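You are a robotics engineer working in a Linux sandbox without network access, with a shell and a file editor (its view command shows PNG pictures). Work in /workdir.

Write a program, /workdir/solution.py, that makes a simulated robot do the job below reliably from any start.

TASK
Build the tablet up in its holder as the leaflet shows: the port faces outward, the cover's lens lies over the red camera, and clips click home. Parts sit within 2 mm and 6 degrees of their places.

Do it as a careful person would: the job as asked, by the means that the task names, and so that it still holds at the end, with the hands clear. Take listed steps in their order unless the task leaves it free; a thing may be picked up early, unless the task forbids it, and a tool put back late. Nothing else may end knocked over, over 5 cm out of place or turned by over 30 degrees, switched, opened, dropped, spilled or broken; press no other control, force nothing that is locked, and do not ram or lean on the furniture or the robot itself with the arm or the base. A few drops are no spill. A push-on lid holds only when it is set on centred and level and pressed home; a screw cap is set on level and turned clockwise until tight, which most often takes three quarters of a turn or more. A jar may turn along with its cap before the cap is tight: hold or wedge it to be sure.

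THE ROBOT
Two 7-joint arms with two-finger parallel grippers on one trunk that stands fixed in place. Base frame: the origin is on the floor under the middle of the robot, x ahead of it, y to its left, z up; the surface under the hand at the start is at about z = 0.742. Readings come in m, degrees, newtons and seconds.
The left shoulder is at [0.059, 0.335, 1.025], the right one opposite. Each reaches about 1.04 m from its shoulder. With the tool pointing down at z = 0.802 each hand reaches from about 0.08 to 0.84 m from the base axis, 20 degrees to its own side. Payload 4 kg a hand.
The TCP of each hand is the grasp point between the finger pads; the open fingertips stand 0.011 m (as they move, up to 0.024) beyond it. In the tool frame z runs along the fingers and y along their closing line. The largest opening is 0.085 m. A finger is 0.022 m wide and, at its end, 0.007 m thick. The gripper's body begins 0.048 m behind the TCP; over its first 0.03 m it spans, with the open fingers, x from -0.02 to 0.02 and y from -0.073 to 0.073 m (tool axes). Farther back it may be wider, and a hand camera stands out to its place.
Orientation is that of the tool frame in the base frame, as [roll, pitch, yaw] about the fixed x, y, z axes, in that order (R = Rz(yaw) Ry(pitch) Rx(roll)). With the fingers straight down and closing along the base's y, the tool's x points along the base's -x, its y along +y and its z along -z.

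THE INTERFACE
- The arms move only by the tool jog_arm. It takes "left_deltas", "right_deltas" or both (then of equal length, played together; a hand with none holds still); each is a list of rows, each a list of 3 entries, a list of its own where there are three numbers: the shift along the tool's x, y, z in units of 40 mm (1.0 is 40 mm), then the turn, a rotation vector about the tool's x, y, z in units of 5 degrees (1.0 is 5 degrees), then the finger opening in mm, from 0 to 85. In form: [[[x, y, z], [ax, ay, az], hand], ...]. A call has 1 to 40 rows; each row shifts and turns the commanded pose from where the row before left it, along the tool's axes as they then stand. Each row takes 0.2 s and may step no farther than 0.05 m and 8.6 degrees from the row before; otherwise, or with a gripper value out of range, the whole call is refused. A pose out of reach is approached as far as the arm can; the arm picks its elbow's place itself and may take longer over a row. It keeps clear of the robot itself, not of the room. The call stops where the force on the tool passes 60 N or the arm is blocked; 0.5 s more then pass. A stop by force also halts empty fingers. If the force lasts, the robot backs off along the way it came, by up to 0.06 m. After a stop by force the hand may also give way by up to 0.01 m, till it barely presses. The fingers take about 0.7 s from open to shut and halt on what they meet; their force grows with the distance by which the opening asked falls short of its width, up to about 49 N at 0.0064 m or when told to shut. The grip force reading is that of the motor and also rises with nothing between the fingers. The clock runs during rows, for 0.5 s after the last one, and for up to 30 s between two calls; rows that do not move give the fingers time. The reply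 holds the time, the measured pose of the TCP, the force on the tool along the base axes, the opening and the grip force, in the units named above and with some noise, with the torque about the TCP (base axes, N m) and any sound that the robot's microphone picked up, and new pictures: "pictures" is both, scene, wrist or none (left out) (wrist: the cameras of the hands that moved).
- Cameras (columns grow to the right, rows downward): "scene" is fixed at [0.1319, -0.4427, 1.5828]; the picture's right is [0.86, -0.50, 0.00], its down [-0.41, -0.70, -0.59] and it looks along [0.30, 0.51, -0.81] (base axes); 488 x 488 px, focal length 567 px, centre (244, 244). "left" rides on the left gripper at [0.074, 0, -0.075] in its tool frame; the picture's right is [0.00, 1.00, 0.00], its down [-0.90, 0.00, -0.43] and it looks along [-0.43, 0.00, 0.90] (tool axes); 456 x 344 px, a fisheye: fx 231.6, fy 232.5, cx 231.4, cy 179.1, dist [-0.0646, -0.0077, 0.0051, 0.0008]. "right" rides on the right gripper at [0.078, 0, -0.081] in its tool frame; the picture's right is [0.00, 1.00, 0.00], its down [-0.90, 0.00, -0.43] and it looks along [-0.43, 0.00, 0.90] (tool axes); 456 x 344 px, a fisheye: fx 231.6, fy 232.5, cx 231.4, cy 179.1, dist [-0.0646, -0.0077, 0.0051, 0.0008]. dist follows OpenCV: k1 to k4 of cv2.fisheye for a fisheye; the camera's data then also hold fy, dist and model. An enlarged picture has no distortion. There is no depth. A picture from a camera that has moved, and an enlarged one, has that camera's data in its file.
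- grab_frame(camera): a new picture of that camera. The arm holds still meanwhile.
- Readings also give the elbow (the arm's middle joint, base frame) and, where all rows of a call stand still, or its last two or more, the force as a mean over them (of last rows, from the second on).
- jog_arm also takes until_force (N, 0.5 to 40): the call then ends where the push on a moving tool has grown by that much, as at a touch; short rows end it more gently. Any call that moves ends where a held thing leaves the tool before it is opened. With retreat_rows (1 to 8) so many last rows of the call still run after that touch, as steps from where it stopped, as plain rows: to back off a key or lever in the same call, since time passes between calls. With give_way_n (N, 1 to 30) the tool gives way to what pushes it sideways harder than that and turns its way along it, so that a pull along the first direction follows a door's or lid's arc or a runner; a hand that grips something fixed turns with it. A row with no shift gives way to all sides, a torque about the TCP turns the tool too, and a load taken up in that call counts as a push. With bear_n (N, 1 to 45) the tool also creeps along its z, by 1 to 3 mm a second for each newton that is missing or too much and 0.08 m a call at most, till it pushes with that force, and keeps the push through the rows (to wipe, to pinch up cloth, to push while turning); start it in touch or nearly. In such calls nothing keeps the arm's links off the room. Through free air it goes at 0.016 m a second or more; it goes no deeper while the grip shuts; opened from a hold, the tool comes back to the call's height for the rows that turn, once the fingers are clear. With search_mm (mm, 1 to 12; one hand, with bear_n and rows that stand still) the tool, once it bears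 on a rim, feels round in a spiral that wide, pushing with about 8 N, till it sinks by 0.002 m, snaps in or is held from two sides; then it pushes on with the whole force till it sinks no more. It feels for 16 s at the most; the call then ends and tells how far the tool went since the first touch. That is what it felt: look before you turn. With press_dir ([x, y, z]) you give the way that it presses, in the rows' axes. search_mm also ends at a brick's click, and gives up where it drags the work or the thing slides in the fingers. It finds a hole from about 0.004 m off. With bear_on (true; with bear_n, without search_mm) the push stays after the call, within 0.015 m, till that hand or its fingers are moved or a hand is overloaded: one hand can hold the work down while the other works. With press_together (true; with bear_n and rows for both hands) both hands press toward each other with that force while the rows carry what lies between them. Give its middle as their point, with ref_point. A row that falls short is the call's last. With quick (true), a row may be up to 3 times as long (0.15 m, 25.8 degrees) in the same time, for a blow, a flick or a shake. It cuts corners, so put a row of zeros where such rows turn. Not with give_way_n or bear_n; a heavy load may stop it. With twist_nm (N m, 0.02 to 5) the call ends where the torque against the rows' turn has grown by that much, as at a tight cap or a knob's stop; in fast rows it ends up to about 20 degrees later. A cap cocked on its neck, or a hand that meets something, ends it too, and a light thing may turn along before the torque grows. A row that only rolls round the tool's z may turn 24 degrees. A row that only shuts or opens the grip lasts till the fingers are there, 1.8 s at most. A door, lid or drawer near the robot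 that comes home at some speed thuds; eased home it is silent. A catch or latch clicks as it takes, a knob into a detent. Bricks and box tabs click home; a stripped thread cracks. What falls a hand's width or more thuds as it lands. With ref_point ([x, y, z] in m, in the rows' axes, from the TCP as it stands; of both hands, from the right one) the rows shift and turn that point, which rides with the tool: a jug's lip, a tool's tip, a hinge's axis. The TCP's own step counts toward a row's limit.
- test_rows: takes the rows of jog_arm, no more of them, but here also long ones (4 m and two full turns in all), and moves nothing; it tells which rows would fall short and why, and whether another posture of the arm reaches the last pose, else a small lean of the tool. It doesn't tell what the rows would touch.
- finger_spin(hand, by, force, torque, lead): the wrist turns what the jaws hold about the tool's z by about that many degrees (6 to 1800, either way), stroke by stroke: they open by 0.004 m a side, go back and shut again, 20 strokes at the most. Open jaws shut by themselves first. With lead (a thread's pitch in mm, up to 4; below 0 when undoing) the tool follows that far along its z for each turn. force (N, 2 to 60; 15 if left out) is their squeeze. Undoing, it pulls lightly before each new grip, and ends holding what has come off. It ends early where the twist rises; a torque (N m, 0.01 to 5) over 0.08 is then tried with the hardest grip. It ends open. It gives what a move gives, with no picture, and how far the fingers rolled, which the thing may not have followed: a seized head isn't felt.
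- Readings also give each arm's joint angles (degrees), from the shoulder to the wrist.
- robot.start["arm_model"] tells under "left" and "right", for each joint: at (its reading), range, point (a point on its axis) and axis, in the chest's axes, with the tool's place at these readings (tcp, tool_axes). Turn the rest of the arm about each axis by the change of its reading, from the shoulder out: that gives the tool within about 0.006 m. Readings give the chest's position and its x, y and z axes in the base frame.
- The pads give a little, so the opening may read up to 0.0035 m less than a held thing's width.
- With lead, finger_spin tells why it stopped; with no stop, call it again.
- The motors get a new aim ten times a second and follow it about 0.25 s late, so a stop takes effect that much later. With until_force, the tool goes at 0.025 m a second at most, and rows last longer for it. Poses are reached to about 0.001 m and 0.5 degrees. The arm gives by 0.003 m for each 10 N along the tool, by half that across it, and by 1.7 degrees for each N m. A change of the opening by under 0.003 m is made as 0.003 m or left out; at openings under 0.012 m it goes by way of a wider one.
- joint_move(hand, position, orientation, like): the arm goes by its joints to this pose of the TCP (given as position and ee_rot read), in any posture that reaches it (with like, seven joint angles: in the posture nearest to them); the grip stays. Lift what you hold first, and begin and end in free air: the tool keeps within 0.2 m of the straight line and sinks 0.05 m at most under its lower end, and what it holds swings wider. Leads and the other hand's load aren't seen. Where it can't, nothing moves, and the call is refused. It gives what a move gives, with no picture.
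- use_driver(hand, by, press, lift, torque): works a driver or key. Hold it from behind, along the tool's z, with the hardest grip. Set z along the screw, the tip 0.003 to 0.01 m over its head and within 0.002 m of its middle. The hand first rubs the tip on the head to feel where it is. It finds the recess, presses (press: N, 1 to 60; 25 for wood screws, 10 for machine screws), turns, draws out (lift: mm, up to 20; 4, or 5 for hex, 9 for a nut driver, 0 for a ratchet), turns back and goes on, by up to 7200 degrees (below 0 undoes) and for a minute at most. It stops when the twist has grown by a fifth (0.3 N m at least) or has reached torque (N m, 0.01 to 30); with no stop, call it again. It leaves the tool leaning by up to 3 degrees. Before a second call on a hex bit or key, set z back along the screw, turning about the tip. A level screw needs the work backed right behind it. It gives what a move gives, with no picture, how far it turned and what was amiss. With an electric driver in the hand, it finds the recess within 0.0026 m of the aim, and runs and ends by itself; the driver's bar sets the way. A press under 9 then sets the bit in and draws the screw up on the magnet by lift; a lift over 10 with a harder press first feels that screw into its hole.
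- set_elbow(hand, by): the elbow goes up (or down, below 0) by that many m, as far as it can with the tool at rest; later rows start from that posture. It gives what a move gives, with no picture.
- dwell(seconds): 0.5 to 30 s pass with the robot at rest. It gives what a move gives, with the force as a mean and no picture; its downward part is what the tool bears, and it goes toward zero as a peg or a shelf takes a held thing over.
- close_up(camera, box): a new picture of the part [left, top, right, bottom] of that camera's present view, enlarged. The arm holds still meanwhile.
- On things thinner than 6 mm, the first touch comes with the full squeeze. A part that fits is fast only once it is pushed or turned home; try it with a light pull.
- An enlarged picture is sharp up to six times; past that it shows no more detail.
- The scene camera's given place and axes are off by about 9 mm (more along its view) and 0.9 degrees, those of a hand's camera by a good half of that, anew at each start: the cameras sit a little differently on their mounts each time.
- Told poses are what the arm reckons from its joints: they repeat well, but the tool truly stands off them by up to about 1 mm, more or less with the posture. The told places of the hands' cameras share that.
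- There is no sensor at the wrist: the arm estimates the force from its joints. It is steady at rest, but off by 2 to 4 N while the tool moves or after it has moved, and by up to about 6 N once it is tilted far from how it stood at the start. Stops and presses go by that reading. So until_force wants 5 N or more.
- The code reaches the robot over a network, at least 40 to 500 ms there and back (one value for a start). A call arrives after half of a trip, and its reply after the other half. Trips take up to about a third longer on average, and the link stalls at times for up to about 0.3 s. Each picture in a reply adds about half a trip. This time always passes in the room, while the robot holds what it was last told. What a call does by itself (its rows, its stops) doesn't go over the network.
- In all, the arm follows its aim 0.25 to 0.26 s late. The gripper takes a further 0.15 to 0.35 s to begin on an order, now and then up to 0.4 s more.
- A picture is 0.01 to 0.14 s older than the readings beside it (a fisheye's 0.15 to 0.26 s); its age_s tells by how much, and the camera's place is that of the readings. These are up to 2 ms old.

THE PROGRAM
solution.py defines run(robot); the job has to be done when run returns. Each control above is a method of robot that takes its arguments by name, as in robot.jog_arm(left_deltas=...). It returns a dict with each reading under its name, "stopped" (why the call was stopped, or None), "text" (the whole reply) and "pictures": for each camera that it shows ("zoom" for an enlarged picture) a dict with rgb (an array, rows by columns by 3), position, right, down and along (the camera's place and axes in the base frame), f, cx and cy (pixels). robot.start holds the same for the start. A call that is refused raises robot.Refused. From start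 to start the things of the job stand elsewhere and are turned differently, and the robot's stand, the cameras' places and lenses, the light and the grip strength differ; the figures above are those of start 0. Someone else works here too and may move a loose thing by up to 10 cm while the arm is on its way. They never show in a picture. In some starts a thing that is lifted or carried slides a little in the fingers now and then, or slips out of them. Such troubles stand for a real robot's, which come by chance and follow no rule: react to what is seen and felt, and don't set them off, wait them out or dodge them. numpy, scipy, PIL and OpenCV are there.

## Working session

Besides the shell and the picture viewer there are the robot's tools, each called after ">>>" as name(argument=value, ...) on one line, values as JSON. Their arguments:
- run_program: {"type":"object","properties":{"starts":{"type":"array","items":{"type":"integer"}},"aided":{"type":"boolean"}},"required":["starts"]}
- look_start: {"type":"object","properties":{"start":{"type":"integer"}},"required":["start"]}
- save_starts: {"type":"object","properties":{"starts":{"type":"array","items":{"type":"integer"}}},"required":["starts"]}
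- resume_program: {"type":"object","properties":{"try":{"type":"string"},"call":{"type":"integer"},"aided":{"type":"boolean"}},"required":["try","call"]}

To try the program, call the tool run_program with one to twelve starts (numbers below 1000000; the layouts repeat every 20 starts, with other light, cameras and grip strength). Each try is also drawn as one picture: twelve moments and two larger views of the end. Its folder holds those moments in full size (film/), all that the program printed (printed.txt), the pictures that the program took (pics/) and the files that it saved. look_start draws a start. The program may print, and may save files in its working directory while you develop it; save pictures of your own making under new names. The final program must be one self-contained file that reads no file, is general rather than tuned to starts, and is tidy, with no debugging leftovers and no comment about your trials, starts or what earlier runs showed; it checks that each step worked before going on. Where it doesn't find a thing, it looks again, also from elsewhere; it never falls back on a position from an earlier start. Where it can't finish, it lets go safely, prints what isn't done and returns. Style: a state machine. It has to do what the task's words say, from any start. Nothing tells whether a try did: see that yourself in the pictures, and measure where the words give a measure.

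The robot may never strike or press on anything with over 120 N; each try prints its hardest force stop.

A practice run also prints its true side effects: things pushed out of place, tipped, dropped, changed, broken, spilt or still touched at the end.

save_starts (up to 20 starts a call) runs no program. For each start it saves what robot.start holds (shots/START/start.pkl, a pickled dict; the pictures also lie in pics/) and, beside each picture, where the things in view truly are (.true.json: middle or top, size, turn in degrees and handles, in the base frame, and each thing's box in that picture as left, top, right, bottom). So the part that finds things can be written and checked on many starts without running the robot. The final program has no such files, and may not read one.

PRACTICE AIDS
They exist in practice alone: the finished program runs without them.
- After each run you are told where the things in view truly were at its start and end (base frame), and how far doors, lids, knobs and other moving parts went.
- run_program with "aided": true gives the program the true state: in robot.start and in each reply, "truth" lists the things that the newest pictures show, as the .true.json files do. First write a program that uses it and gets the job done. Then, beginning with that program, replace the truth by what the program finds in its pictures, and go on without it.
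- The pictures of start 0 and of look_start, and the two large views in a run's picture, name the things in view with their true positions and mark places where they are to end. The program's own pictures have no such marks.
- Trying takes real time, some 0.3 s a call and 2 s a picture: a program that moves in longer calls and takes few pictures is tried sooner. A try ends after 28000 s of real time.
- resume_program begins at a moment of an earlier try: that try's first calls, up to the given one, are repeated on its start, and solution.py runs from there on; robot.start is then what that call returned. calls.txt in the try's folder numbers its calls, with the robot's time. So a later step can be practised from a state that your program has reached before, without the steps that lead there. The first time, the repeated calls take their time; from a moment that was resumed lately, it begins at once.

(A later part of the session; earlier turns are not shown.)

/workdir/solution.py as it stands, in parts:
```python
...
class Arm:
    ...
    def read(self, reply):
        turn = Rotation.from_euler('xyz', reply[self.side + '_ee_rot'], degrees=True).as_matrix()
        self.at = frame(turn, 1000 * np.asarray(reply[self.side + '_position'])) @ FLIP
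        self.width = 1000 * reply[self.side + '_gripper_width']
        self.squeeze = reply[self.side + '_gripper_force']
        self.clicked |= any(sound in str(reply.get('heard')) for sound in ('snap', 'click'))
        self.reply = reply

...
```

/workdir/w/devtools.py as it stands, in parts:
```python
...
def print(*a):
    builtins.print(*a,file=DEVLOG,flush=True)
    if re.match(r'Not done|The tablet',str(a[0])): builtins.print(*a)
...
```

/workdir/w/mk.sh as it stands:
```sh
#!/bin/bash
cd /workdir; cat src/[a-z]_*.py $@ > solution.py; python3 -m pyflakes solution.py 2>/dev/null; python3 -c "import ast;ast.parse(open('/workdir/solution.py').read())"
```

>>> resume_program(try="046_start307", call=478, aided=true)

```text
start 307: the program ran to its end; ended at 1715 s after 177 calls; force stops 0; side effects: tab cover is still touched; picture: runs/056_start307/film.png
truly, at the start (base frame, m): tablet speaker middle [0.346, 0.086, 0.745], turned -140.0 degrees; tablet speaker middle [0.296, 0.373, 0.745], turned -43.0 degrees; antenna block middle [0.323, -0.103, 0.745], turned 49.0 degrees; vibration motor middle [0.261, -0.005, 0.743], turned 68.0 degrees; charging port board middle [0.397, 0.002, 0.745], turned 98.0 degrees; large camera middle [0.263, 0.174, 0.744], turned -56.0 degrees; small camera middle [0.397, 0.045, 0.745], turned 176.0 degrees; tablet main board middle [0.44, -0.125, 0.751], turned -90.0 degrees; tablet battery middle [0.57, -0.064, 0.745], turned -104.0 degrees; tablet battery middle [0.546, -0.176, 0.745], turned -171.0 degrees; battery bridge middle [0.399, 0.193, 0.744], turned -77.0 degrees; battery bridge middle [0.392, -0.106, 0.744], turned 55.0 degrees; shield can middle [0.611, -0.158, 0.744], turned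 54.0 degrees; card reader middle [0.477, -0.156, 0.744], turned -164.0 degrees; modem module middle [0.339, -0.061, 0.744], turned -108.0 degrees; tablet back cover middle [0.508, 0.299, 0.753], turned -3.0 degrees
truly, at the end (base frame, m): tablet speaker middle [0.49, 0.01, 0.757], turned 90.0 degrees; tablet speaker middle [0.49, 0.172, 0.757], turned -90.0 degrees; vibration motor middle [0.525, 0.01, 0.757], turned 95.0 degrees; charging port board middle [0.553, 0.006, 0.757], turned -90.0 degrees; small camera middle [0.565, 0.026, 0.757], turned 89.0 degrees; tablet main board middle [0.559, 0.091, 0.756], turned -90.0 degrees; tablet battery middle [0.502, 0.124, 0.757], turned -90.0 degrees; tablet battery middle [0.502, 0.058, 0.757], turned -90.0 degrees; battery bridge middle [0.541, 0.058, 0.759], turned -90.0 degrees; shield can middle [0.562, 0.091, 0.759], turned 90.0 degrees; modem module middle [0.565, 0.06, 0.759], turned -90.0 degrees; tablet back cover middle [0.519, 0.171, 0.808], turned -89.0 degrees; tablet pen middle [0.335, 0.294, 0.746], turned 38.0 degrees; open tablet middle [0.52, 0.091, 0.755], turned -90.0 degrees; tablet leaflet middle [0.762, 0.153, 0.873], turned -85.0 degrees; minus contact rail middle [0.528, 0.42, 0.75], turned -90.0 degrees
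0.6) [ 0.4 -0.9] [ 0.  -1.   1.1] [-0.3, 1.2, 3.6] ([0.526, 0.009, 0.757], 99.0) ([0.566, 0.025, 0.757], 90.0)
(0.6, 0) [ 0.5 -0.6] [ 0.3 -0.5  1.3] [-2.4, -0.9, 4.4] ([0.526, 0.01, 0.757], 99.0) ([0.566, 0.026, 0.757], 90.0)
(-0.6, 0) [-0.5 -0.2] [-0.4 -0.4  1.4] [-0.3, -0.1, 2.4] ([0.525, 0.01, 0.757], 99.0) ([0.566, 0.026, 0.757], 90.0)
(0, 0) [ 0.3 -0.3] [-0.1 -0.6  1.4] [-0.6, -0.1, 3.6] ([0.525, 0.01, 0.757], 99.0) ([0.566, 0.026, 0.757], 90.0)
(0, 0.9) [0.3 0.9] [ 0.  -0.1  1.3] [2.0, -1.8, 1.7] ([0.525, 0.01, 0.757], 99.0) ([0.565, 0.026, 0.757], 90.0)
(0, -0.9) [-0.2 -0.9] [-0.4 -0.8  1.2] [-1.8, -1.1, 3.7] ([0.525, 0.009, 0.757], 99.0) ([0.565, 0.026, 0.757], 90.0)
(0.9, 0) [ 1.2 -0.3] [ 0.4 -0.4  1.7] [-2.7, -0.3, 3.3] ([0.525, 0.01, 0.757], 99.0) ([0.566, 0.026, 0.757], 91.0)
(-0.9, 0) [-1.  -0.3] [-0.4 -0.6  1.9] [0.4, 0.2, 0.4] ([0.525, 0.01, 0.757], 99.0) ([0.565, 0.026, 0.757], 91.0)
(0.7, 0.7) [1.4 0.4] [0.2 0.  1.6] [-0.7, -0.6, 3.7] ([0.525, 0.01, 0.757], 99.0) ([0.565, 0.026, 0.757], 91.0)
(-0.7, -0.7) [-0.3 -1.2] [-0.2 -1.   1.2] [0.7, 0.2, 2.7] ([0.525, 0.01, 0.757], 99.0) ([0.565, 0.026, 0.757], 91.0)
(0, 1.3) [0.1 1.1] [ 0.3 -0.1  1.5] [1.5, -2.1, 1.1] ([0.525, 0.01, 0.757], 99.0) ([0.565, 0.026, 0.757], 91.0)
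(0, -1.3) [-0.4 -1.6] [-0.1 -1.4  1.4] [-2.3, 0.7, 2.8] ([0.525, 0.009, 0.757], 100.0) ([0.565, 0.026, 0.757], 89.0)
(1.3, 0) [1.7 0.4] [ 1.9 -0.3  3.2] [0.5, 0.8, 1.4] ([0.526, 0.01, 0.757], 99.0) ([0.566, 0.027, 0.757], 89.0)
(-1.3, 0) [-1.7 -0.1] [-1.1 -0.1  1.3] [1.4, 0.4, 2.2] ([0.524, 0.01, 0.757], 99.0) ([0.564, 0.026, 0.757], 90.0)
(0, 1.3) [0.7 1.4] [0.3 0.2 1.2] [-0.7, -3.7, 3.0] ([0.526, 0.01, 0.757], 100.0) ([0.565, 0.026, 0.757], 90.0)
(0, 1.5) [0.3 1.2] [0.4 0.1 1.1] [-0.2, -3.4, 2.2] ([0.526, 0.01, 0.757], 100.0) ([0.566, 0.026, 0.757], 90.0)
(0, 1.7) [0.2 1.6] [0.3 0.6 2.4] [-2.3, -2.7, -0.3] ([0.526, 0.01, 0.757], 100.0) ([0.565, 0.026, 0.757], 90.0)
(0, -1.7) [ 0.1 -1.9] [ 0.5 -2.2  3.3] [-0.1, 0.0, 2.3] ([0.526, 0.01, 0.757], 100.0) ([0.565, 0.026, 0.757], 90.0)
(1.7, 0) [ 1.8 -0.5] [ 0.7 -0.3  1.8] [-2.8, 0.7, 1.6] ([0.526, 0.01, 0.757], 100.0) ([0.566, 0.026, 0.757], 90.0)
(-1.7, 0) [-1.4 -0.3] [-0.8 -0.4  1.1] [1.6, 0.4, 2.6] ([0.525, 0.009, 0.757], 99.0) ([0.565, 0.026, 0.757], 91.0)
(0, 1.5) [0.1 1.2] [0.1 0.  1. ] [0.6, -1.9, 1.2] ([0.525, 0.01, 0.757], 95.0) ([0.565, 0.026, 0.757], 90.0)
(0, 1.5) [-0.3  2. ] [-0.4  0.6  1.8] [-1.6, -1.9, 2.7] ([0.525, 0.01, 0.757], 95.0) ([0.565, 0.026, 0.757], 89.0)
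```

```bash
cd /workdir && cat runs/056*/printed.txt
```

```text
(0, 0) [-0.2  0. ] [ 0.1 -0.2  1.3] [-0.8, 2.0, 3.7] ([0.526, 0.01, 0.757], 99.0) ([0.565, 0.027, 0.757], 90.0)
(0, 0.6) [-0.3  0.5] [-0.1 -0.4  1.4] [-0.9, 0.7, 3.7] ([0.526, 0.01, 0.757], 99.0) ([0.565, 0.027, 0.757], 90.0)
(0, -0.6) [ 0.4 -0.9] [ 0.  -1.   1.1] [-0.3, 1.2, 3.6] ([0.526, 0.009, 0.757], 99.0) ([0.566, 0.025, 0.757], 90.0)
(0.6, 0) [ 0.5 -0.6] [ 0.3 -0.5  1.3] [-2.4, -0.9, 4.4] ([0.526, 0.01, 0.757], 99.0) ([0.566, 0.026, 0.757], 90.0)
(-0.6, 0) [-0.5 -0.2] [-0.4 -0.4  1.4] [-0.3, -0.1, 2.4] ([0.525, 0.01, 0.757], 99.0) ([0.566, 0.026, 0.757], 90.0)
(0, 0) [ 0.3 -0.3] [-0.1 -0.6  1.4] [-0.6, -0.1, 3.6] ([0.525, 0.01, 0.757], 99.0) ([0.566, 0.026, 0.757], 90.0)
(0, 0.9) [0.3 0.9] [ 0.  -0.1  1.3] [2.0, -1.8, 1.7] ([0.525, 0.01, 0.757], 99.0) ([0.565, 0.026, 0.757], 90.0)
(0, -0.9) [-0.2 -0.9] [-0.4 -0.8  1.2] [-1.8, -1.1, 3.7] ([0.525, 0.009, 0.757], 99.0) ([0.565, 0.026, 0.757], 90.0)
(0.9, 0) [ 1.2 -0.3] [ 0.4 -0.4  1.7] [-2.7, -0.3, 3.3] ([0.525, 0.01, 0.757], 99.0) ([0.566, 0.026, 0.757], 91.0)
(-0.9, 0) [-1.  -0.3] [-0.4 -0.6  1.9] [0.4, 0.2, 0.4] ([0.525, 0.01, 0.757], 99.0) ([0.565, 0.026, 0.757], 91.0)
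(0.7, 0.7) [1.4 0.4] [0.2 0.  1.6] [-0.7, -0.6, 3.7] ([0.525, 0.01, 0.757], 99.0) ([0.565, 0.026, 0.757], 91.0)
(-0.7, -0.7) [-0.3 -1.2] [-0.2 -1.   1.2] [0.7, 0.2, 2.7] ([0.525, 0.01, 0.757], 99.0) ([0.565, 0.026, 0.757], 91.0)
(0, 1.3) [0.1 1.1] [ 0.3 -0.1  1.5] [1.5, -2.1, 1.1] ([0.525, 0.01, 0.757], 99.0) ([0.565, 0.026, 0.757], 91.0)
(0, -1.3) [-0.4 -1.6] [-0.1 -1.4  1.4] [-2.3, 0.7, 2.8] ([0.525, 0.009, 0.757], 100.0) ([0.565, 0.026, 0.757], 89.0)
(1.3, 0) [1.7 0.4] [ 1.9 -0.3  3.2] [0.5, 0.8, 1.4] ([0.526, 0.01, 0.757], 99.0) ([0.566, 0.027, 0.757], 89.0)
(-1.3, 0) [-1.7 -0.1] [-1.1 -0.1  1.3] [1.4, 0.4, 2.2] ([0.524, 0.01, 0.757], 99.0) ([0.564, 0.026, 0.757], 90.0)
(0, 1.3) [0.7 1.4] [0.3 0.2 1.2] [-0.7, -3.7, 3.0] ([0.526, 0.01, 0.757], 100.0) ([0.565, 0.026, 0.757], 90.0)
(0, 1.5) [0.3 1.2] [0.4 0.1 1.1] [-0.2, -3.4, 2.2] ([0.526, 0.01, 0.757], 100.0) ([0.566, 0.026, 0.757], 90.0)
(0, 1.7) [0.2 1.6] [0.3 0.6 2.4] [-2.3, -2.7, -0.3] ([0.526, 0.01, 0.757], 100.0) ([0.565, 0.026, 0.757], 90.0)
(0, -1.7) [ 0.1 -1.9] [ 0.5 -2.2  3.3] [-0.1, 0.0, 2.3] ([0.526, 0.01, 0.757], 100.0) ([0.565, 0.026, 0.757], 90.0)
(1.7, 0) [ 1.8 -0.5] [ 0.7 -0.3  1.8] [-2.8, 0.7, 1.6] ([0.526, 0.01, 0.757], 100.0) ([0.566, 0.026, 0.757], 90.0)
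(-1.7, 0) [-1.4 -0.3] [-0.8 -0.4  1.1] [1.6, 0.4, 2.6] ([0.525, 0.009, 0.757], 99.0) ([0.565, 0.026, 0.757], 91.0)
(0, 1.5) [0.1 1.2] [0.1 0.  1. ] [0.6, -1.9, 1.2] ([0.525, 0.01, 0.757], 95.0) ([0.565, 0.026, 0.757], 90.0)
(0, 1.5) [-0.3  2. ] [-0.4  0.6  1.8] [-1.6, -1.9, 2.7] ([0.525, 0.01, 0.757], 95.0) ([0.565, 0.026, 0.757], 89.0)
```

```bash
cd /workdir && w/mk.sh && cp -r src w/src_bak056 && wc -l solution.py && awk 'length>120 {print FILENAME": "FNR}' solution.py; python3 - <<'EOF'
import ast,re,collections
s=open('/workdir/solution.py').read(); t=ast.parse(s)
words=collections.Counter(re.findall(r'[A-Za-z_]\w*',s))
names=set()
for n in ast.walk(t):
    if isinstance(n,(ast.FunctionDef,ast.ClassDef)): names.add(n.name)
    if isinstance(n,ast.Name) and isinstance(n.ctx,ast.Store): names.add(n.id)
    if isinstance(n,ast.Attribute) and isinstance(n.ctx,ast.Store): names.add(n.attr)
    if isinstance(n,ast.arg): names.add(n.arg)
print('used once:',sorted(n for n in names if words[n]<2))
for f in ast.walk(t):
    if isinstance(f,ast.FunctionDef):
        st={n.id for n in ast.walk(f) if isinstance(n,ast.Name) and isinstance(n.ctx,ast.Store)}|{a.arg for a in f.args.args}
        ld={n.id for n in ast.walk(f) if isinstance(n,ast.Name) and isinstance(n.ctx,ast.Load)}
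        u=st-ld-{'_','self'}
        if u: print(f.name,u)
print(re.findall(r'.*(?:open\(|truth|pickle|trial |run \d|start \d).*',s))
EOF
grep -n "print(" solution.py
```

```text
1906 solution.py
used once: ['approach', 'carry', 'check', 'choose', 'finish', 'inspect', 'nudge', 'pick', 'press', 'recover', 'relocate', 'rummage', 'run', 'seat', 'set_aside', 'set_up', 'shove', 'survey']
['            trial = start @ twist(six)', '            trial = fit(pictures, model, start, (3, 3, 3, *leans, 5), others, reaches=WIDE)']
167:    def footprint(self, margin, step):
666:    face, underside = pose(z=model.face), model.footprint(0, 2)
1074:        self.busy[self.cells(apply(at, model.footprint(14 if propped else 4, 0.6)))] = propped
1093:    def footprint(self):
1241:        print(f'{self.part.name}, {state.name.lower()}: {reason}')
1286:        under = highest(self.scene, apply(at, self.part.model.footprint(0, 4)))
1291:            points, lowness = grip.footprint()
1359:            if plain and not sure and highest(self.scene, apply(at, model.footprint(4, 4))).max() < self.mat_level:
1483:        underside, around = apply(at, model.footprint(-0.5, 2)), model.footprint(13, 2)
1568:            print(f'{self.part.name}: not found')
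1706:        part_at, area = arm.at @ self.held, part.model.footprint(28 if part.rolls else 14, 4)
1850:                print(f'{part.name}: no longer seen in its place')
1906:    print('Not done: ' + ', '.join(missing) if missing else 'The tablet is built.')
```

>>> run_program(starts=[400,401,402,403,404,405,406,407,408,409])

```text
start 400: the program ran to its end; ended at 1394 s after 592 calls; force stops 4, the hardest at 62 N; side effects: none; picture: runs/057_start400/film.png
truly, at the start (base frame, m): tablet speaker middle [0.37, -0.129, 0.745], turned 97.0 degrees; tablet speaker middle [0.324, -0.046, 0.745], turned 72.0 degrees; antenna block middle [0.332, 0.052, 0.745], turned 13.0 degrees; vibration motor middle [0.615, -0.127, 0.745], turned 15.0 degrees; charging port board middle [0.374, -0.031, 0.745], turned 85.0 degrees; large camera middle [0.623, 0.1, 0.746], turned 139.0 degrees; small camera middle [0.43, 0.029, 0.745], turned 71.0 degrees; tablet main board middle [0.463, -0.172, 0.751], turned -92.0 degrees; tablet battery middle [0.538, -0.131, 0.745], turned -86.0 degrees; tablet battery middle [0.521, -0.225, 0.745], turned 179.0 degrees; battery bridge middle [0.265, 0.016, 0.742], turned 77.0 degrees; battery bridge middle [0.315, -0.21, 0.744], turned -172.0 degrees; shield can middle [0.318, -0.136, 0.744], turned 77.0 degrees; card reader middle [0.399, 0.032, 0.744], turned -109.0 degrees; modem module middle [0.558, -0.081, 0.744], turned 171.0 degrees; tablet back cover middle [0.512, 0.253, 0.753], turned 0.0 degrees
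truly, at the end (base frame, m): tablet speaker middle [0.491, -0.04, 0.757], turned 90.0 degrees; tablet speaker middle [0.491, 0.121, 0.757], turned 90.0 degrees; antenna block middle [0.531, 0.123, 0.757], turned -90.0 degrees; vibration motor middle [0.526, -0.041, 0.757], turned 24.0 degrees; charging port board middle [0.553, -0.045, 0.757], turned -90.0 degrees; large camera middle [0.563, 0.118, 0.758], turned 90.0 degrees; small camera middle [0.566, -0.023, 0.757], turned -180.0 degrees; tablet main board middle [0.56, 0.041, 0.756], turned -90.0 degrees; tablet battery middle [0.503, 0.074, 0.757], turned -90.0 degrees; tablet battery middle [0.503, 0.008, 0.757], turned -90.0 degrees; battery bridge middle [0.542, 0.008, 0.759], turned 90.0 degrees; battery bridge middle [0.542, 0.074, 0.759], turned -90.0 degrees; shield can middle [0.563, 0.041, 0.759], turned 90.0 degrees; card reader middle [0.566, 0.072, 0.759], turned -89.0 degrees; modem module middle [0.566, 0.01, 0.759], turned 90.0 degrees; tablet back cover middle [0.52, 0.041, 0.768], turned -90.0 degrees
antenna, approach: it is not seen there from close by
shield can, press: it did not go home
shield can, press: it did not go home
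The tablet is built.

start 401: the program ran to its end; ended at 1323 s after 497 calls; force stops 0; side effects: none; picture: runs/057_start401/film.png
truly, at the start (base frame, m): tablet speaker middle [0.339, 0.08, 0.745], turned -26.0 degrees; tablet speaker middle [0.357, -0.138, 0.745], turned -96.0 degrees; antenna block middle [0.258, 0.065, 0.743], turned 3.0 degrees; vibration motor middle [0.429, -0.091, 0.745], turned -129.0 degrees; charging port board middle [0.357, -0.063, 0.745], turned -171.0 degrees; large camera middle [0.284, -0.169, 0.746], turned -65.0 degrees; small camera middle [0.606, 0.006, 0.745], turned 67.0 degrees; tablet main board middle [0.519, -0.26, 0.748], turned -63.0 degrees; tablet battery middle [0.463, -0.207, 0.745], turned -74.0 degrees; tablet battery middle [0.338, -0.267, 0.745], turned 167.0 degrees; battery bridge middle [0.399, -0.347, 0.744], turned -121.0 degrees; battery bridge middle [0.601, -0.278, 0.744], turned 80.0 degrees; shield can middle [0.67, -0.373, 0.742], turned -72.0 degrees; card reader middle [0.415, -0.271, 0.744], turned -146.0 degrees; modem module middle [0.586, -0.194, 0.744], turned 120.0 degrees; tablet back cover middle [0.5, 0.142, 0.753], turned 4.0 degrees
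truly, at the end (base frame, m): tablet speaker middle [0.49, -0.141, 0.757], turned 90.0 degrees; tablet speaker middle [0.49, 0.021, 0.757], turned -90.0 degrees; antenna block middle [0.53, 0.023, 0.757], turned 90.0 degrees; vibration motor middle [0.525, -0.141, 0.757], turned -114.0 degrees; charging port board middle [0.553, -0.145, 0.757], turned -90.0 degrees; large camera middle [0.562, 0.018, 0.758], turned 90.0 degrees; tablet main board middle [0.56, -0.06, 0.756], turned -90.0 degrees; tablet battery middle [0.502, -0.093, 0.757], turned -90.0 degrees; tablet battery middle [0.502, -0.027, 0.757], turned -90.0 degrees; battery bridge middle [0.541, -0.093, 0.759], turned 89.0 degrees; battery bridge middle [0.541, -0.027, 0.759], turned 90.0 degrees; shield can middle [0.563, -0.06, 0.759], turned 91.0 degrees; card reader middle [0.565, -0.029, 0.759], turned -90.0 degrees; modem module middle [0.565, -0.091, 0.759], turned 90.0 degrees; tablet back cover middle [0.52, -0.06, 0.768], turned -90.0 degrees; tablet pen middle [0.478, -0.06, 0.77], turned -90.0 degrees
right battery, pick: a finger met something beside it
The tablet is built.

start 402: the program ran to its end; ended at 1109 s after 469 calls; force stops 0; side effects: none; picture: runs/057_start402/film.png
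truly, at the start (base frame, m): tablet speaker middle [0.477, -0.206, 0.745], turned 156.0 degrees; tablet speaker middle [0.372, 0.28, 0.745], turned 149.0 degrees; antenna block middle [0.723, 0.085, 0.745], turned 107.0 degrees; vibration motor middle [0.499, 0.069, 0.745], turned -82.0 degrees; charging port board middle [0.447, 0.125, 0.745], turned -113.0 degrees; large camera middle [0.402, 0.103, 0.746], turned -77.0 degrees; small camera middle [0.537, -0.048, 0.745], turned -94.0 degrees; tablet main board middle [0.54, -0.225, 0.751], turned -90.0 degrees; tablet battery middle [0.675, -0.197, 0.745], turned -92.0 degrees; tablet battery middle [0.697, -0.277, 0.745], turned 7.0 degrees; battery bridge middle [0.446, -0.01, 0.744], turned 136.0 degrees; battery bridge middle [0.583, -0.152, 0.744], turned 35.0 degrees; shield can middle [0.723, -0.092, 0.744], turned -162.0 degrees; card reader middle [0.71, -0.036, 0.744], turned -28.0 degrees; modem module middle [0.41, -0.051, 0.744], turned 82.0 degrees; tablet back cover middle [0.603, 0.184, 0.753], turned -2.0 degrees
truly, at the end (base frame, m): tablet speaker middle [0.59, 0.072, 0.757], turned 90.0 degrees; tablet speaker middle [0.591, -0.091, 0.757], turned 90.0 degrees; antenna block middle [0.631, 0.074, 0.757], turned 90.0 degrees; vibration motor middle [0.626, -0.09, 0.757], turned -83.0 degrees; charging port board middle [0.654, -0.094, 0.757], turned -90.0 degrees; large camera middle [0.662, 0.069, 0.758], turned -90.0 degrees; small camera middle [0.666, -0.074, 0.757], turned -180.0 degrees; tablet main board middle [0.66, -0.009, 0.756], turned -90.0 degrees; tablet battery middle [0.602, 0.024, 0.757], turned -90.0 degrees; tablet battery middle [0.603, -0.042, 0.757], turned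 -90.0 degrees; battery bridge middle [0.642, -0.042, 0.759], turned -90.0 degrees; battery bridge middle [0.642, 0.024, 0.759], turned 90.0 degrees; shield can middle [0.663, -0.009, 0.759], turned -90.0 degrees; modem module middle [0.666, -0.04, 0.759], turned 90.0 degrees; tablet back cover middle [0.621, -0.009, 0.768], turned -90.0 degrees; tablet pen middle [0.579, -0.009, 0.77], turned -90.0 degrees
The tablet is built.

start 403: the program ran to its end; ended at 1146 s after 451 calls; force stops 1, the hardest at 62 N; side effects: none; picture: runs/057_start403/film.png
truly, at the start (base frame, m): tablet speaker middle [0.375, -0.083, 0.745], turned -110.0 degrees; tablet speaker middle [0.587, 0.178, 0.745], turned -89.0 degrees; antenna block middle [0.292, 0.172, 0.745], turned 11.0 degrees; vibration motor middle [0.374, -0.149, 0.745], turned -88.0 degrees; charging port board middle [0.42, 0.061, 0.745], turned 128.0 degrees; large camera middle [0.351, 0.001, 0.746], turned 147.0 degrees; small camera middle [0.451, -0.092, 0.745], turned -142.0 degrees; tablet main board middle [0.44, -0.175, 0.751], turned -90.0 degrees; tablet battery middle [0.593, -0.127, 0.745], turned 162.0 degrees; tablet battery middle [0.688, -0.23, 0.743], turned -96.0 degrees; battery bridge middle [0.337, -0.24, 0.744], turned -164.0 degrees; battery bridge middle [0.302, -0.013, 0.744], turned 42.0 degrees; shield can middle [0.392, -0.197, 0.744], turned 147.0 degrees; card reader middle [0.493, -0.095, 0.744], turned 13.0 degrees; modem module middle [0.262, -0.056, 0.742], turned -10.0 degrees; tablet back cover middle [0.444, 0.229, 0.753], turned 4.0 degrees
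truly, at the end (base frame, m): tablet speaker middle [0.491, -0.04, 0.757], turned -90.0 degrees; tablet speaker middle [0.491, 0.121, 0.757], turned -89.0 degrees; antenna block middle [0.531, 0.123, 0.757], turned -90.0 degrees; vibration motor middle [0.526, -0.04, 0.757], turned -78.0 degrees; charging port board middle [0.553, -0.044, 0.757], turned -90.0 degrees; large camera middle [0.562, 0.119, 0.758], turned -180.0 degrees; tablet main board middle [0.56, 0.041, 0.756], turned -90.0 degrees; tablet battery middle [0.503, 0.073, 0.757], turned -90.0 degrees; tablet battery middle [0.502, 0.008, 0.757], turned -90.0 degrees; battery bridge middle [0.542, 0.008, 0.759], turned 90.0 degrees; battery bridge middle [0.542, 0.074, 0.759], turned 90.0 degrees; shield can middle [0.563, 0.041, 0.759], turned 90.0 degrees; card reader middle [0.566, 0.072, 0.759], turned -90.0 degrees; modem module middle [0.566, 0.01, 0.759], turned -89.0 degrees; tablet back cover middle [0.52, 0.041, 0.768], turned -90.0 degrees; tablet pen middle [0.478, 0.041, 0.77], turned -90.0 degrees
The tablet is built.

start 404: the program ran to its end; ended at 1461 s after 545 calls; force stops 0; side effects: none; picture: runs/057_start404/film.png
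truly, at the start (base frame, m): tablet speaker middle [0.412, 0.198, 0.745], turned -68.0 degrees; tablet speaker middle [0.342, 0.216, 0.745], turned 142.0 degrees; antenna block middle [0.263, 0.348, 0.743], turned -152.0 degrees; vibration motor middle [0.364, 0.032, 0.745], turned -162.0 degrees; charging port board middle [0.462, -0.054, 0.745], turned -94.0 degrees; large camera middle [0.373, -0.001, 0.746], turned -4.0 degrees; small camera middle [0.305, 0.086, 0.745], turned -113.0 degrees; tablet main board middle [0.393, -0.096, 0.744], turned -90.0 degrees; tablet battery middle [0.324, -0.081, 0.745], turned -2.0 degrees; tablet battery middle [0.54, -0.061, 0.745], turned 95.0 degrees; battery bridge middle [0.265, -0.002, 0.742], turned -109.0 degrees; battery bridge middle [0.423, 0.098, 0.744], turned 140.0 degrees; shield can middle [0.356, 0.149, 0.744], turned -161.0 degrees; card reader middle [0.612, 0.176, 0.744], turned 73.0 degrees; modem module middle [0.284, -0.184, 0.744], turned -151.0 degrees; tablet back cover middle [0.512, 0.303, 0.753], turned 0.0 degrees
truly, at the end (base frame, m): tablet speaker middle [0.491, 0.009, 0.757], turned -90.0 degrees; tablet speaker middle [0.491, 0.171, 0.757], turned 90.0 degrees; antenna block middle [0.531, 0.173, 0.757], turned -90.0 degrees; vibration motor middle [0.525, 0.009, 0.757], turned -130.0 degrees; charging port board middle [0.554, 0.005, 0.757], turned -90.0 degrees; large camera middle [0.563, 0.168, 0.758], turned 0.0 degrees; small camera middle [0.565, 0.026, 0.757], turned 0.0 degrees; tablet main board middle [0.56, 0.09, 0.756], turned -90.0 degrees; tablet battery middle [0.503, 0.123, 0.757], turned -90.0 degrees; tablet battery middle [0.502, 0.057, 0.757], turned -90.0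 degrees; battery bridge middle [0.542, 0.123, 0.759], turned -91.0 degrees; battery bridge middle [0.542, 0.057, 0.759], turned -91.0 degrees; shield can middle [0.563, 0.09, 0.759], turned -90.0 degrees; card reader middle [0.566, 0.121, 0.759], turned 90.0 degrees; tablet back cover middle [0.52, 0.09, 0.768], turned -90.0 degrees; tablet pen middle [0.478, 0.09, 0.77], turned 90.0 degrees
antenna, press: it did not go home
The tablet is built.

start 405: the program ran to its end; ended at 1111 s after 447 calls; force stops 0; side effects: none; picture: runs/057_start405/film.png
truly, at the start (base frame, m): tablet speaker middle [0.709, 0.026, 0.745], turned 178.0 degrees; tablet speaker middle [0.476, 0.092, 0.745], turned -166.0 degrees; antenna block middle [0.47, 0.373, 0.745], turned 39.0 degrees; vibration motor middle [0.524, 0.145, 0.745], turned 165.0 degrees; charging port board middle [0.459, 0.26, 0.745], turned -93.0 degrees; large camera middle [0.417, 0.101, 0.746], turned -129.0 degrees; small camera middle [0.404, -0.074, 0.745], turned 59.0 degrees; tablet main board middle [0.54, -0.125, 0.751], turned -90.0 degrees; tablet battery middle [0.481, 0.017, 0.745], turned -74.0 degrees; tablet battery middle [0.601, -0.098, 0.745], turned 19.0 degrees; battery bridge middle [0.359, 0.086, 0.742], turned 160.0 degrees; battery bridge middle [0.385, -0.016, 0.744], turned 36.0 degrees; shield can middle [0.442, -0.196, 0.744], turned 97.0 degrees; card reader middle [0.494, -0.048, 0.744], turned 111.0 degrees; modem module middle [0.45, -0.152, 0.744], turned -34.0 degrees; tablet back cover middle [0.601, 0.272, 0.753], turned -1.0 degrees
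truly, at the end (base frame, m): tablet speaker middle [0.591, 0.171, 0.757], turned -90.0 degrees; tablet speaker middle [0.591, 0.009, 0.757], turned 90.0 degrees; antenna block middle [0.631, 0.173, 0.757], turned -89.0 degrees; charging port board middle [0.654, 0.005, 0.757], turned -90.0 degrees; large camera middle [0.662, 0.167, 0.758], turned 90.0 degrees; tablet main board middle [0.66, 0.089, 0.756], turned -90.0 degrees; tablet battery middle [0.603, 0.122, 0.757], turned -90.0 degrees; tablet battery middle [0.603, 0.056, 0.757], turned -90.0 degrees; battery bridge middle [0.642, 0.057, 0.759], turned -90.0 degrees; battery bridge middle [0.642, 0.123, 0.759], turned -90.0 degrees; shield can middle [0.663, 0.089, 0.759], turned 90.0 degrees; card reader middle [0.666, 0.12, 0.759], turned 90.0 degrees; modem module middle [0.666, 0.058, 0.759], turned 90.0 degrees; tablet back cover middle [0.62, 0.09, 0.768], turned -90.0 degrees; tablet pen middle [0.578, 0.09, 0.77], turned -90.0 degrees; charge display middle [0.42, 0.54, 0.747], turned 0.0 degrees
pen, check: it lies off its place
The tablet is built.

start 406: the program ran to its end; ended at 1973 s after 710 calls; force stops 0; side effects: none; picture: runs/057_start406/film.png
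truly, at the start (base frame, m): tablet speaker middle [0.312, 0.205, 0.745], turned -26.0 degrees; tablet speaker middle [0.612, -0.021, 0.745], turned -135.0 degrees; antenna block middle [0.317, -0.252, 0.745], turned 115.0 degrees; vibration motor middle [0.564, -0.218, 0.745], turned 100.0 degrees; charging port board middle [0.358, 0.149, 0.745], turned 17.0 degrees; large camera middle [0.469, -0.197, 0.746], turned 50.0 degrees; small camera middle [0.419, -0.326, 0.745], turned -17.0 degrees; tablet main board middle [0.383, -0.238, 0.744], turned -93.0 degrees; tablet battery middle [0.594, -0.33, 0.745], turned -175.0 degrees; tablet battery middle [0.392, -0.02, 0.745], turned 75.0 degrees; battery bridge middle [0.504, -0.231, 0.744], turned 171.0 degrees; battery bridge middle [0.325, -0.194, 0.744], turned 36.0 degrees; shield can middle [0.466, -0.264, 0.744], turned 80.0 degrees; card reader middle [0.376, 0.046, 0.744], turned -7.0 degrees; modem module middle [0.339, 0.107, 0.744], turned 12.0 degrees; tablet back cover middle [0.505, 0.148, 0.753], turned 1.0 degrees
truly, at the end (base frame, m): tablet speaker middle [0.491, 0.021, 0.757], turned -90.0 degrees; tablet speaker middle [0.491, -0.141, 0.757], turned -90.0 degrees; antenna block middle [0.531, 0.023, 0.757], turned -90.0 degrees; charging port board middle [0.553, -0.145, 0.757], turned -90.0 degrees; large camera middle [0.563, 0.018, 0.758], turned 90.0 degrees; small camera middle [0.565, -0.125, 0.757], turned 0.0 degrees; tablet main board middle [0.56, -0.06, 0.756], turned -90.0 degrees; tablet battery middle [0.503, -0.093, 0.757], turned -90.0 degrees; tablet battery middle [0.503, -0.027, 0.757], turned -90.0 degrees; battery bridge middle [0.542, -0.027, 0.759], turned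 -90.0 degrees; battery bridge middle [0.542, -0.093, 0.759], turned 90.0 degrees; shield can middle [0.563, -0.06, 0.759], turned 89.0 degrees; card reader middle [0.566, -0.029, 0.759], turned 90.0 degrees; modem module middle [0.566, -0.091, 0.759], turned 90.0 degrees; tablet back cover middle [0.521, -0.06, 0.768], turned -90.0 degrees; tablet pen middle [0.443, -0.05, 0.746], turned 90.0 degrees
right battery, carry: it slipped out of the fingers
pen, pick: it slipped out of the fingers
pen, carry: it slipped out of the fingers
pen, approach: it is not seen there from close by
pen: not found
Not done: pen

start 407: the program ran to its end; ended at 1165 s after 500 calls; force stops 1, the hardest at 61 N; side effects: none; picture: runs/057_start407/film.png
truly, at the start (base frame, m): tablet speaker middle [0.346, 0.086, 0.745], turned -140.0 degrees; tablet speaker middle [0.296, 0.373, 0.745], turned -43.0 degrees; antenna block middle [0.323, -0.103, 0.745], turned 49.0 degrees; vibration motor middle [0.261, -0.005, 0.743], turned 68.0 degrees; charging port board middle [0.397, 0.002, 0.745], turned 98.0 degrees; large camera middle [0.263, 0.174, 0.744], turned -56.0 degrees; small camera middle [0.397, 0.045, 0.745], turned 176.0 degrees; tablet main board middle [0.44, -0.125, 0.751], turned -90.0 degrees; tablet battery middle [0.57, -0.064, 0.745], turned -104.0 degrees; tablet battery middle [0.546, -0.176, 0.745], turned -171.0 degrees; battery bridge middle [0.399, 0.193, 0.744], turned -77.0 degrees; battery bridge middle [0.392, -0.106, 0.744], turned 55.0 degrees; shield can middle [0.611, -0.158, 0.744], turned 54.0 degrees; card reader middle [0.477, -0.156, 0.744], turned -164.0 degrees; modem module middle [0.339, -0.061, 0.744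], turned -108.0 degrees; tablet back cover middle [0.508, 0.299, 0.753], turned -3.0 degrees
truly, at the end (base frame, m): tablet speaker middle [0.491, 0.009, 0.757], turned 90.0 degrees; tablet speaker middle [0.49, 0.171, 0.757], turned -90.0 degrees; antenna block middle [0.53, 0.173, 0.757], turned 90.0 degrees; vibration motor middle [0.526, 0.009, 0.757], turned 83.0 degrees; charging port board middle [0.554, 0.005, 0.757], turned -90.0 degrees; large camera middle [0.562, 0.168, 0.758], turned -90.0 degrees; small camera middle [0.566, 0.026, 0.757], turned 90.0 degrees; tablet main board middle [0.56, 0.091, 0.756], turned -90.0 degrees; tablet battery middle [0.503, 0.123, 0.757], turned -90.0 degrees; tablet battery middle [0.503, 0.057, 0.757], turned -90.0 degrees; battery bridge middle [0.542, 0.123, 0.759], turned -90.0 degrees; battery bridge middle [0.542, 0.057, 0.759], turned 90.0 degrees; shield can middle [0.563, 0.091, 0.759], turned 90.0 degrees; card reader middle [0.566, 0.122, 0.759], turned 90.0 degrees; modem module middle [0.566, 0.06, 0.759], turned -90.0 degrees; tablet back cover middle [0.52, 0.09, 0.768], turned -90.0 degrees
shield can, press: it did not go home
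The tablet is built.

start 408: the program ran to its end; ended at 1335 s after 496 calls; force stops 0; side effects: none; picture: runs/057_start408/film.png
truly, at the start (base frame, m): tablet speaker middle [0.437, 0.017, 0.745], turned -107.0 degrees; tablet speaker middle [0.426, 0.355, 0.745], turned -68.0 degrees; antenna block middle [0.458, -0.156, 0.745], turned 165.0 degrees; vibration motor middle [0.478, -0.105, 0.745], turned 128.0 degrees; charging port board middle [0.429, 0.163, 0.745], turned 4.0 degrees; large camera middle [0.52, -0.038, 0.746], turned -125.0 degrees; small camera middle [0.453, 0.306, 0.745], turned 73.0 degrees; tablet main board middle [0.54, -0.125, 0.751], turned -90.0 degrees; tablet battery middle [0.681, -0.078, 0.745], turned -153.0 degrees; tablet battery middle [0.715, -0.171, 0.745], turned -180.0 degrees; battery bridge middle [0.581, -0.043, 0.744], turned -126.0 degrees; battery bridge middle [0.399, 0.07, 0.744], turned -142.0 degrees; shield can middle [0.635, -0.15, 0.744], turned -13.0 degrees; card reader middle [0.605, -0.203, 0.744], turned 165.0 degrees; modem module middle [0.433, -0.108, 0.744], turned 25.0 degrees; tablet back cover middle [0.612, 0.303, 0.753], turned 0.0 degrees
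truly, at the end (base frame, m): tablet speaker middle [0.591, 0.171, 0.757], turned -90.0 degrees; tablet speaker middle [0.591, 0.008, 0.757], turned 90.0 degrees; antenna block middle [0.631, 0.172, 0.757], turned 90.0 degrees; vibration motor middle [0.626, 0.008, 0.757], turned 152.0 degrees; charging port board middle [0.653, 0.005, 0.757], turned -90.0 degrees; large camera middle [0.663, 0.168, 0.758], turned -90.0 degrees; small camera middle [0.666, 0.025, 0.757], turned 90.0 degrees; tablet main board middle [0.66, 0.089, 0.756], turned -90.0 degrees; tablet battery middle [0.603, 0.057, 0.757], turned -90.0 degrees; tablet battery middle [0.603, 0.122, 0.757], turned -90.0 degrees; battery bridge middle [0.642, 0.122, 0.759], turned -90.0 degrees; battery bridge middle [0.642, 0.056, 0.759], turned -91.0 degrees; shield can middle [0.663, 0.089, 0.759], turned 90.0 degrees; card reader middle [0.666, 0.12, 0.759], turned -90.0 degrees; modem module middle [0.666, 0.058, 0.759], turned 90.0 degrees; tablet back cover middle [0.621, 0.089, 0.768], turned -90.0 degrees
The tablet is built.

start 409: the program ran to its end; ended at 1360 s after 551 calls; force stops 0; side effects: none; picture: runs/057_start409/film.png
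truly, at the start (base frame, m): tablet speaker middle [0.337, 0.198, 0.745], turned 158.0 degrees; tablet speaker middle [0.389, 0.033, 0.745], turned -178.0 degrees; antenna block middle [0.363, 0.278, 0.745], turned 36.0 degrees; vibration motor middle [0.379, -0.02, 0.745], turned -30.0 degrees; charging port board middle [0.306, 0.092, 0.745], turned 82.0 degrees; large camera middle [0.292, -0.227, 0.746], turned 120.0 degrees; small camera middle [0.42, -0.038, 0.745], turned 180.0 degrees; tablet main board middle [0.353, -0.105, 0.744], turned -83.0 degrees; tablet battery middle [0.362, -0.218, 0.745], turned 109.0 degrees; tablet battery middle [0.513, -0.147, 0.745], turned 108.0 degrees; battery bridge middle [0.286, -0.096, 0.744], turned 25.0 degrees; battery bridge middle [0.266, 0.176, 0.743], turned 123.0 degrees; shield can middle [0.613, -0.114, 0.744], turned -156.0 degrees; card reader middle [0.322, 0.004, 0.744], turned -15.0 degrees; modem module middle [0.614, 0.055, 0.744], turned 137.0 degrees; tablet back cover middle [0.512, 0.253, 0.753], turned 0.0 degrees
truly, at the end (base frame, m): tablet speaker middle [0.491, 0.122, 0.757], turned 90.0 degrees; tablet speaker middle [0.49, -0.041, 0.757], turned 90.0 degrees; antenna block middle [0.531, 0.123, 0.757], turned -90.0 degrees; vibration motor middle [0.525, -0.041, 0.757], turned -1.0 degrees; charging port board middle [0.553, -0.045, 0.757], turned -90.0 degrees; large camera middle [0.562, 0.118, 0.758], turned -89.0 degrees; small camera middle [0.565, -0.024, 0.757], turned -180.0 degrees; tablet main board middle [0.56, 0.041, 0.756], turned -90.0 degrees; tablet battery middle [0.502, 0.074, 0.757], turned -90.0 degrees; tablet battery middle [0.502, 0.008, 0.757], turned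 -90.0 degrees; battery bridge middle [0.542, 0.073, 0.759], turned 90.0 degrees; battery bridge middle [0.542, 0.007, 0.759], turned 93.0 degrees; shield can middle [0.563, 0.041, 0.759], turned -90.0 degrees; card reader middle [0.566, 0.072, 0.759], turned -90.0 degrees; modem module middle [0.566, 0.01, 0.759], turned 90.0 degrees; tablet back cover middle [0.52, 0.04, 0.768], turned -90.0 degrees
small camera, carry: it slipped out of the fingers
small camera, approach: it is not seen there from close by
right battery, carry: it slipped out of the fingers
right battery, carry: it slipped out of the fingers
left bridge, approach: it is not seen there from close by
The tablet is built.
```

```bash
cd /workdir; cp solution.py w/final_057.py; ls runs/057_start406/pics | tail -120 | grep png | tr '\n' ' '; echo; sed -n '480,715p' runs/057_start406/calls.txt | awk '{printf "%s:%s:%s  ", $1,$2,substr($4,1,1)}'
```

```text
618_zoom.png 620_zoom.png 622_zoom.png 624_zoom.png 628_zoom.png 630_zoom.png 632_zoom.png 634_zoom.png 636_zoom.png 638_zoom.png 641_zoom.png 643_zoom.png 645_zoom.png 647_zoom.png 653_zoom.png 657_zoom.png 661_zoom.png 665_zoom.png 667_zoom.png 669_zoom.png 671_zoom.png 673_zoom.png 676_zoom.png 678_zoom.png 681_zoom.png 683_zoom.png 686_zoom.png 688_zoom.png 690_zoom.png 692_zoom.png 694_zoom.png 696_zoom.png 700_zoom.png 705_zoom.png 707_zoom.png 709_zoom.png 711_zoom.png 713_zoom.png 715_zoom.png 717_zoom.png 720_zoom.png 722_zoom.png 724_zoom.png 726_zoom.png 728_zoom.png 730_zoom.png 733_zoom.png 735_zoom.png 738_zoom.png 740_zoom.png 742_zoom.png 746_zoom.png 748_zoom.png 753_zoom.png 756_zoom.png 758_zoom.png 760_zoom.png 765_zoom.png 767_zoom.png 771_zoom.png 
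480:1200.2:j  481:1201.3:j  482:1204.4:j  483:1206.0:j  484:1206.3:c  485:1209.2:j  486:1209.5:c  487:1212.5:j  488:1212.9:c  489:1240.4:j  490:1240.7:c  491:1258.4:j  492:1258.7:c  493:1260.9:j  494:1262.6:j  495:1266.2:j  496:1267.3:j  497:1269.8:j  498:1271.4:j  499:1275.7:j  500:1276.0:c  501:1281.0:j  502:1282.3:j  503:1284.9:j  504:1285.9:j  505:1287.8:j  506:1289.4:j  507:1292.0:j  508:1292.4:c  509:1310.7:j  510:1313.6:j  511:1314.6:j  512:1316.7:j  513:1318.7:j  514:1320.0:j  515:1321.0:j  516:1334.9:j  517:1336.5:j  518:1336.9:c  519:1344.1:j  520:1344.4:c  521:1348.0:j  522:1350.6:j  523:1351.6:j  524:1352.7:j  525:1354.9:j  526:1356.7:j  527:1357.9:j  528:1359.0:j  529:1361.9:j  530:1365.6:j  531:1370.9:j  532:1371.2:c  533:1378.5:j  534:1379.0:c  535:1383.0:j  536:1385.7:j  537:1386.7:j  538:1387.8:j  539:1390.0:j  540:1392.1:j  541:1394.6:j  542:1395.9:j  543:1401.1:j  544:1401.5:c  545:1408.6:j  546:1409.0:c  547:1416.3:j  548:1421.6:j  549:1422.0:c  550:1430.2:j  551:1430.6:c  552:1440.4:j  553:1440.8:c  554:1448.8:j  555:1449.1:c  556:1457.5:j  557:1457.9:c  558:1461.3:j  559:1461.7:c  560:1464.7:j  561:1465.1:c  562:1468.2:j  563:1468.5:c  564:1471.9:j  565:1472.3:c  566:1475.3:j  567:1475.7:c  568:1478.3:j  569:1483.3:j  570:1483.6:c  571:1487.0:j  572:1487.4:c  573:1490.4:j  574:1490.7:c  575:1493.7:j  576:1494.1:c  577:1497.5:j  578:1497.9:c  579:1500.9:j  580:1501.2:c  581:1516.4:j  582:1521.3:j  583:1521.6:c  584:1529.5:j  585:1529.9:c  586:1536.1:j  587:1536.4:c  588:1545.5:j  589:1545.9:c  590:1552.6:j  591:1555.3:j  592:1561.3:j  593:1566.6:j  594:1566.9:c  595:1574.5:j  596:1578.8:j  597:1581.9:j  598:1582.2:c  599:1589.8:j  600:1591.8:j  601:1598.5:j  602:1598.8:c  603:1606.3:j  604:1612.0:j  605:1615.5:j  606:1615.8:c  607:1624.1:j  608:1624.5:c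  609:1627.9:j  610:1628.2:c  611:1631.5:j  612:1631.8:c  613:1635.2:j  614:1635.6:c  615:1638.4:j  616:1642.3:j  617:1642.6:c  618:1646.1:j  619:1646.5:c  620:1649.5:j  621:1649.9:c  622:1653.3:j  623:1653.7:c  624:1666.3:j  625:1672.4:j  626:1672.8:c  627:1678.3:j  628:1678.7:c  629:1685.1:j  630:1685.4:c  631:1692.6:j  632:1693.0:c  633:1703.3:j  634:1703.6:c  635:1714.2:j  636:1714.5:c  637:1719.0:j  638:1722.5:j  639:1728.8:j  640:1729.1:c  641:1736.5:j  642:1740.9:j  643:1746.3:j  644:1746.7:c  645:1755.7:j  646:1756.0:c  647:1759.5:j  648:1759.9:c  649:1762.9:j  650:1763.2:c  651:1766.3:j  652:1766.7:c  653:1770.1:j  654:1770.4:c  655:1773.5:j  656:1773.9:c  657:1776.4:j  658:1780.5:j  659:1780.9:c  660:1784.3:j  661:1784.7:c  662:1787.7:j  663:1788.0:c  664:1791.0:j  665:1791.3:c  666:1794.8:j  667:1795.1:c  668:1798.1:j  669:1798.5:c  670:1813.8:j  671:1818.7:j  672:1819.2:c  673:1826.9:j  674:1827.3:c  675:1833.6:j  676:1834.0:c  677:1843.8:j  678:1844.2:c  679:1853.5:j  680:1853.8:c  681:1860.7:j  682:1862.9:j  683:1868.9:j  684:1869.2:c  685:1875.5:j  686:1875.9:c  687:1878.5:j  688:1880.0:j  689:1884.2:j  690:1888.5:j  691:1888.8:c  692:1896.8:j  693:1902.9:j  694:1903.2:c  695:1912.5:j  696:1912.8:c  697:1919.6:j  698:1920.0:c  699:1926.9:j  700:1932.0:j  701:1936.0:j  702:1936.3:c  703:1946.9:j  704:1947.2:c  705:1954.5:j  706:1957.3:j  707:1962.5:j  708:1962.9:c  709:1968.8:j  710:1973.1:j  
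```

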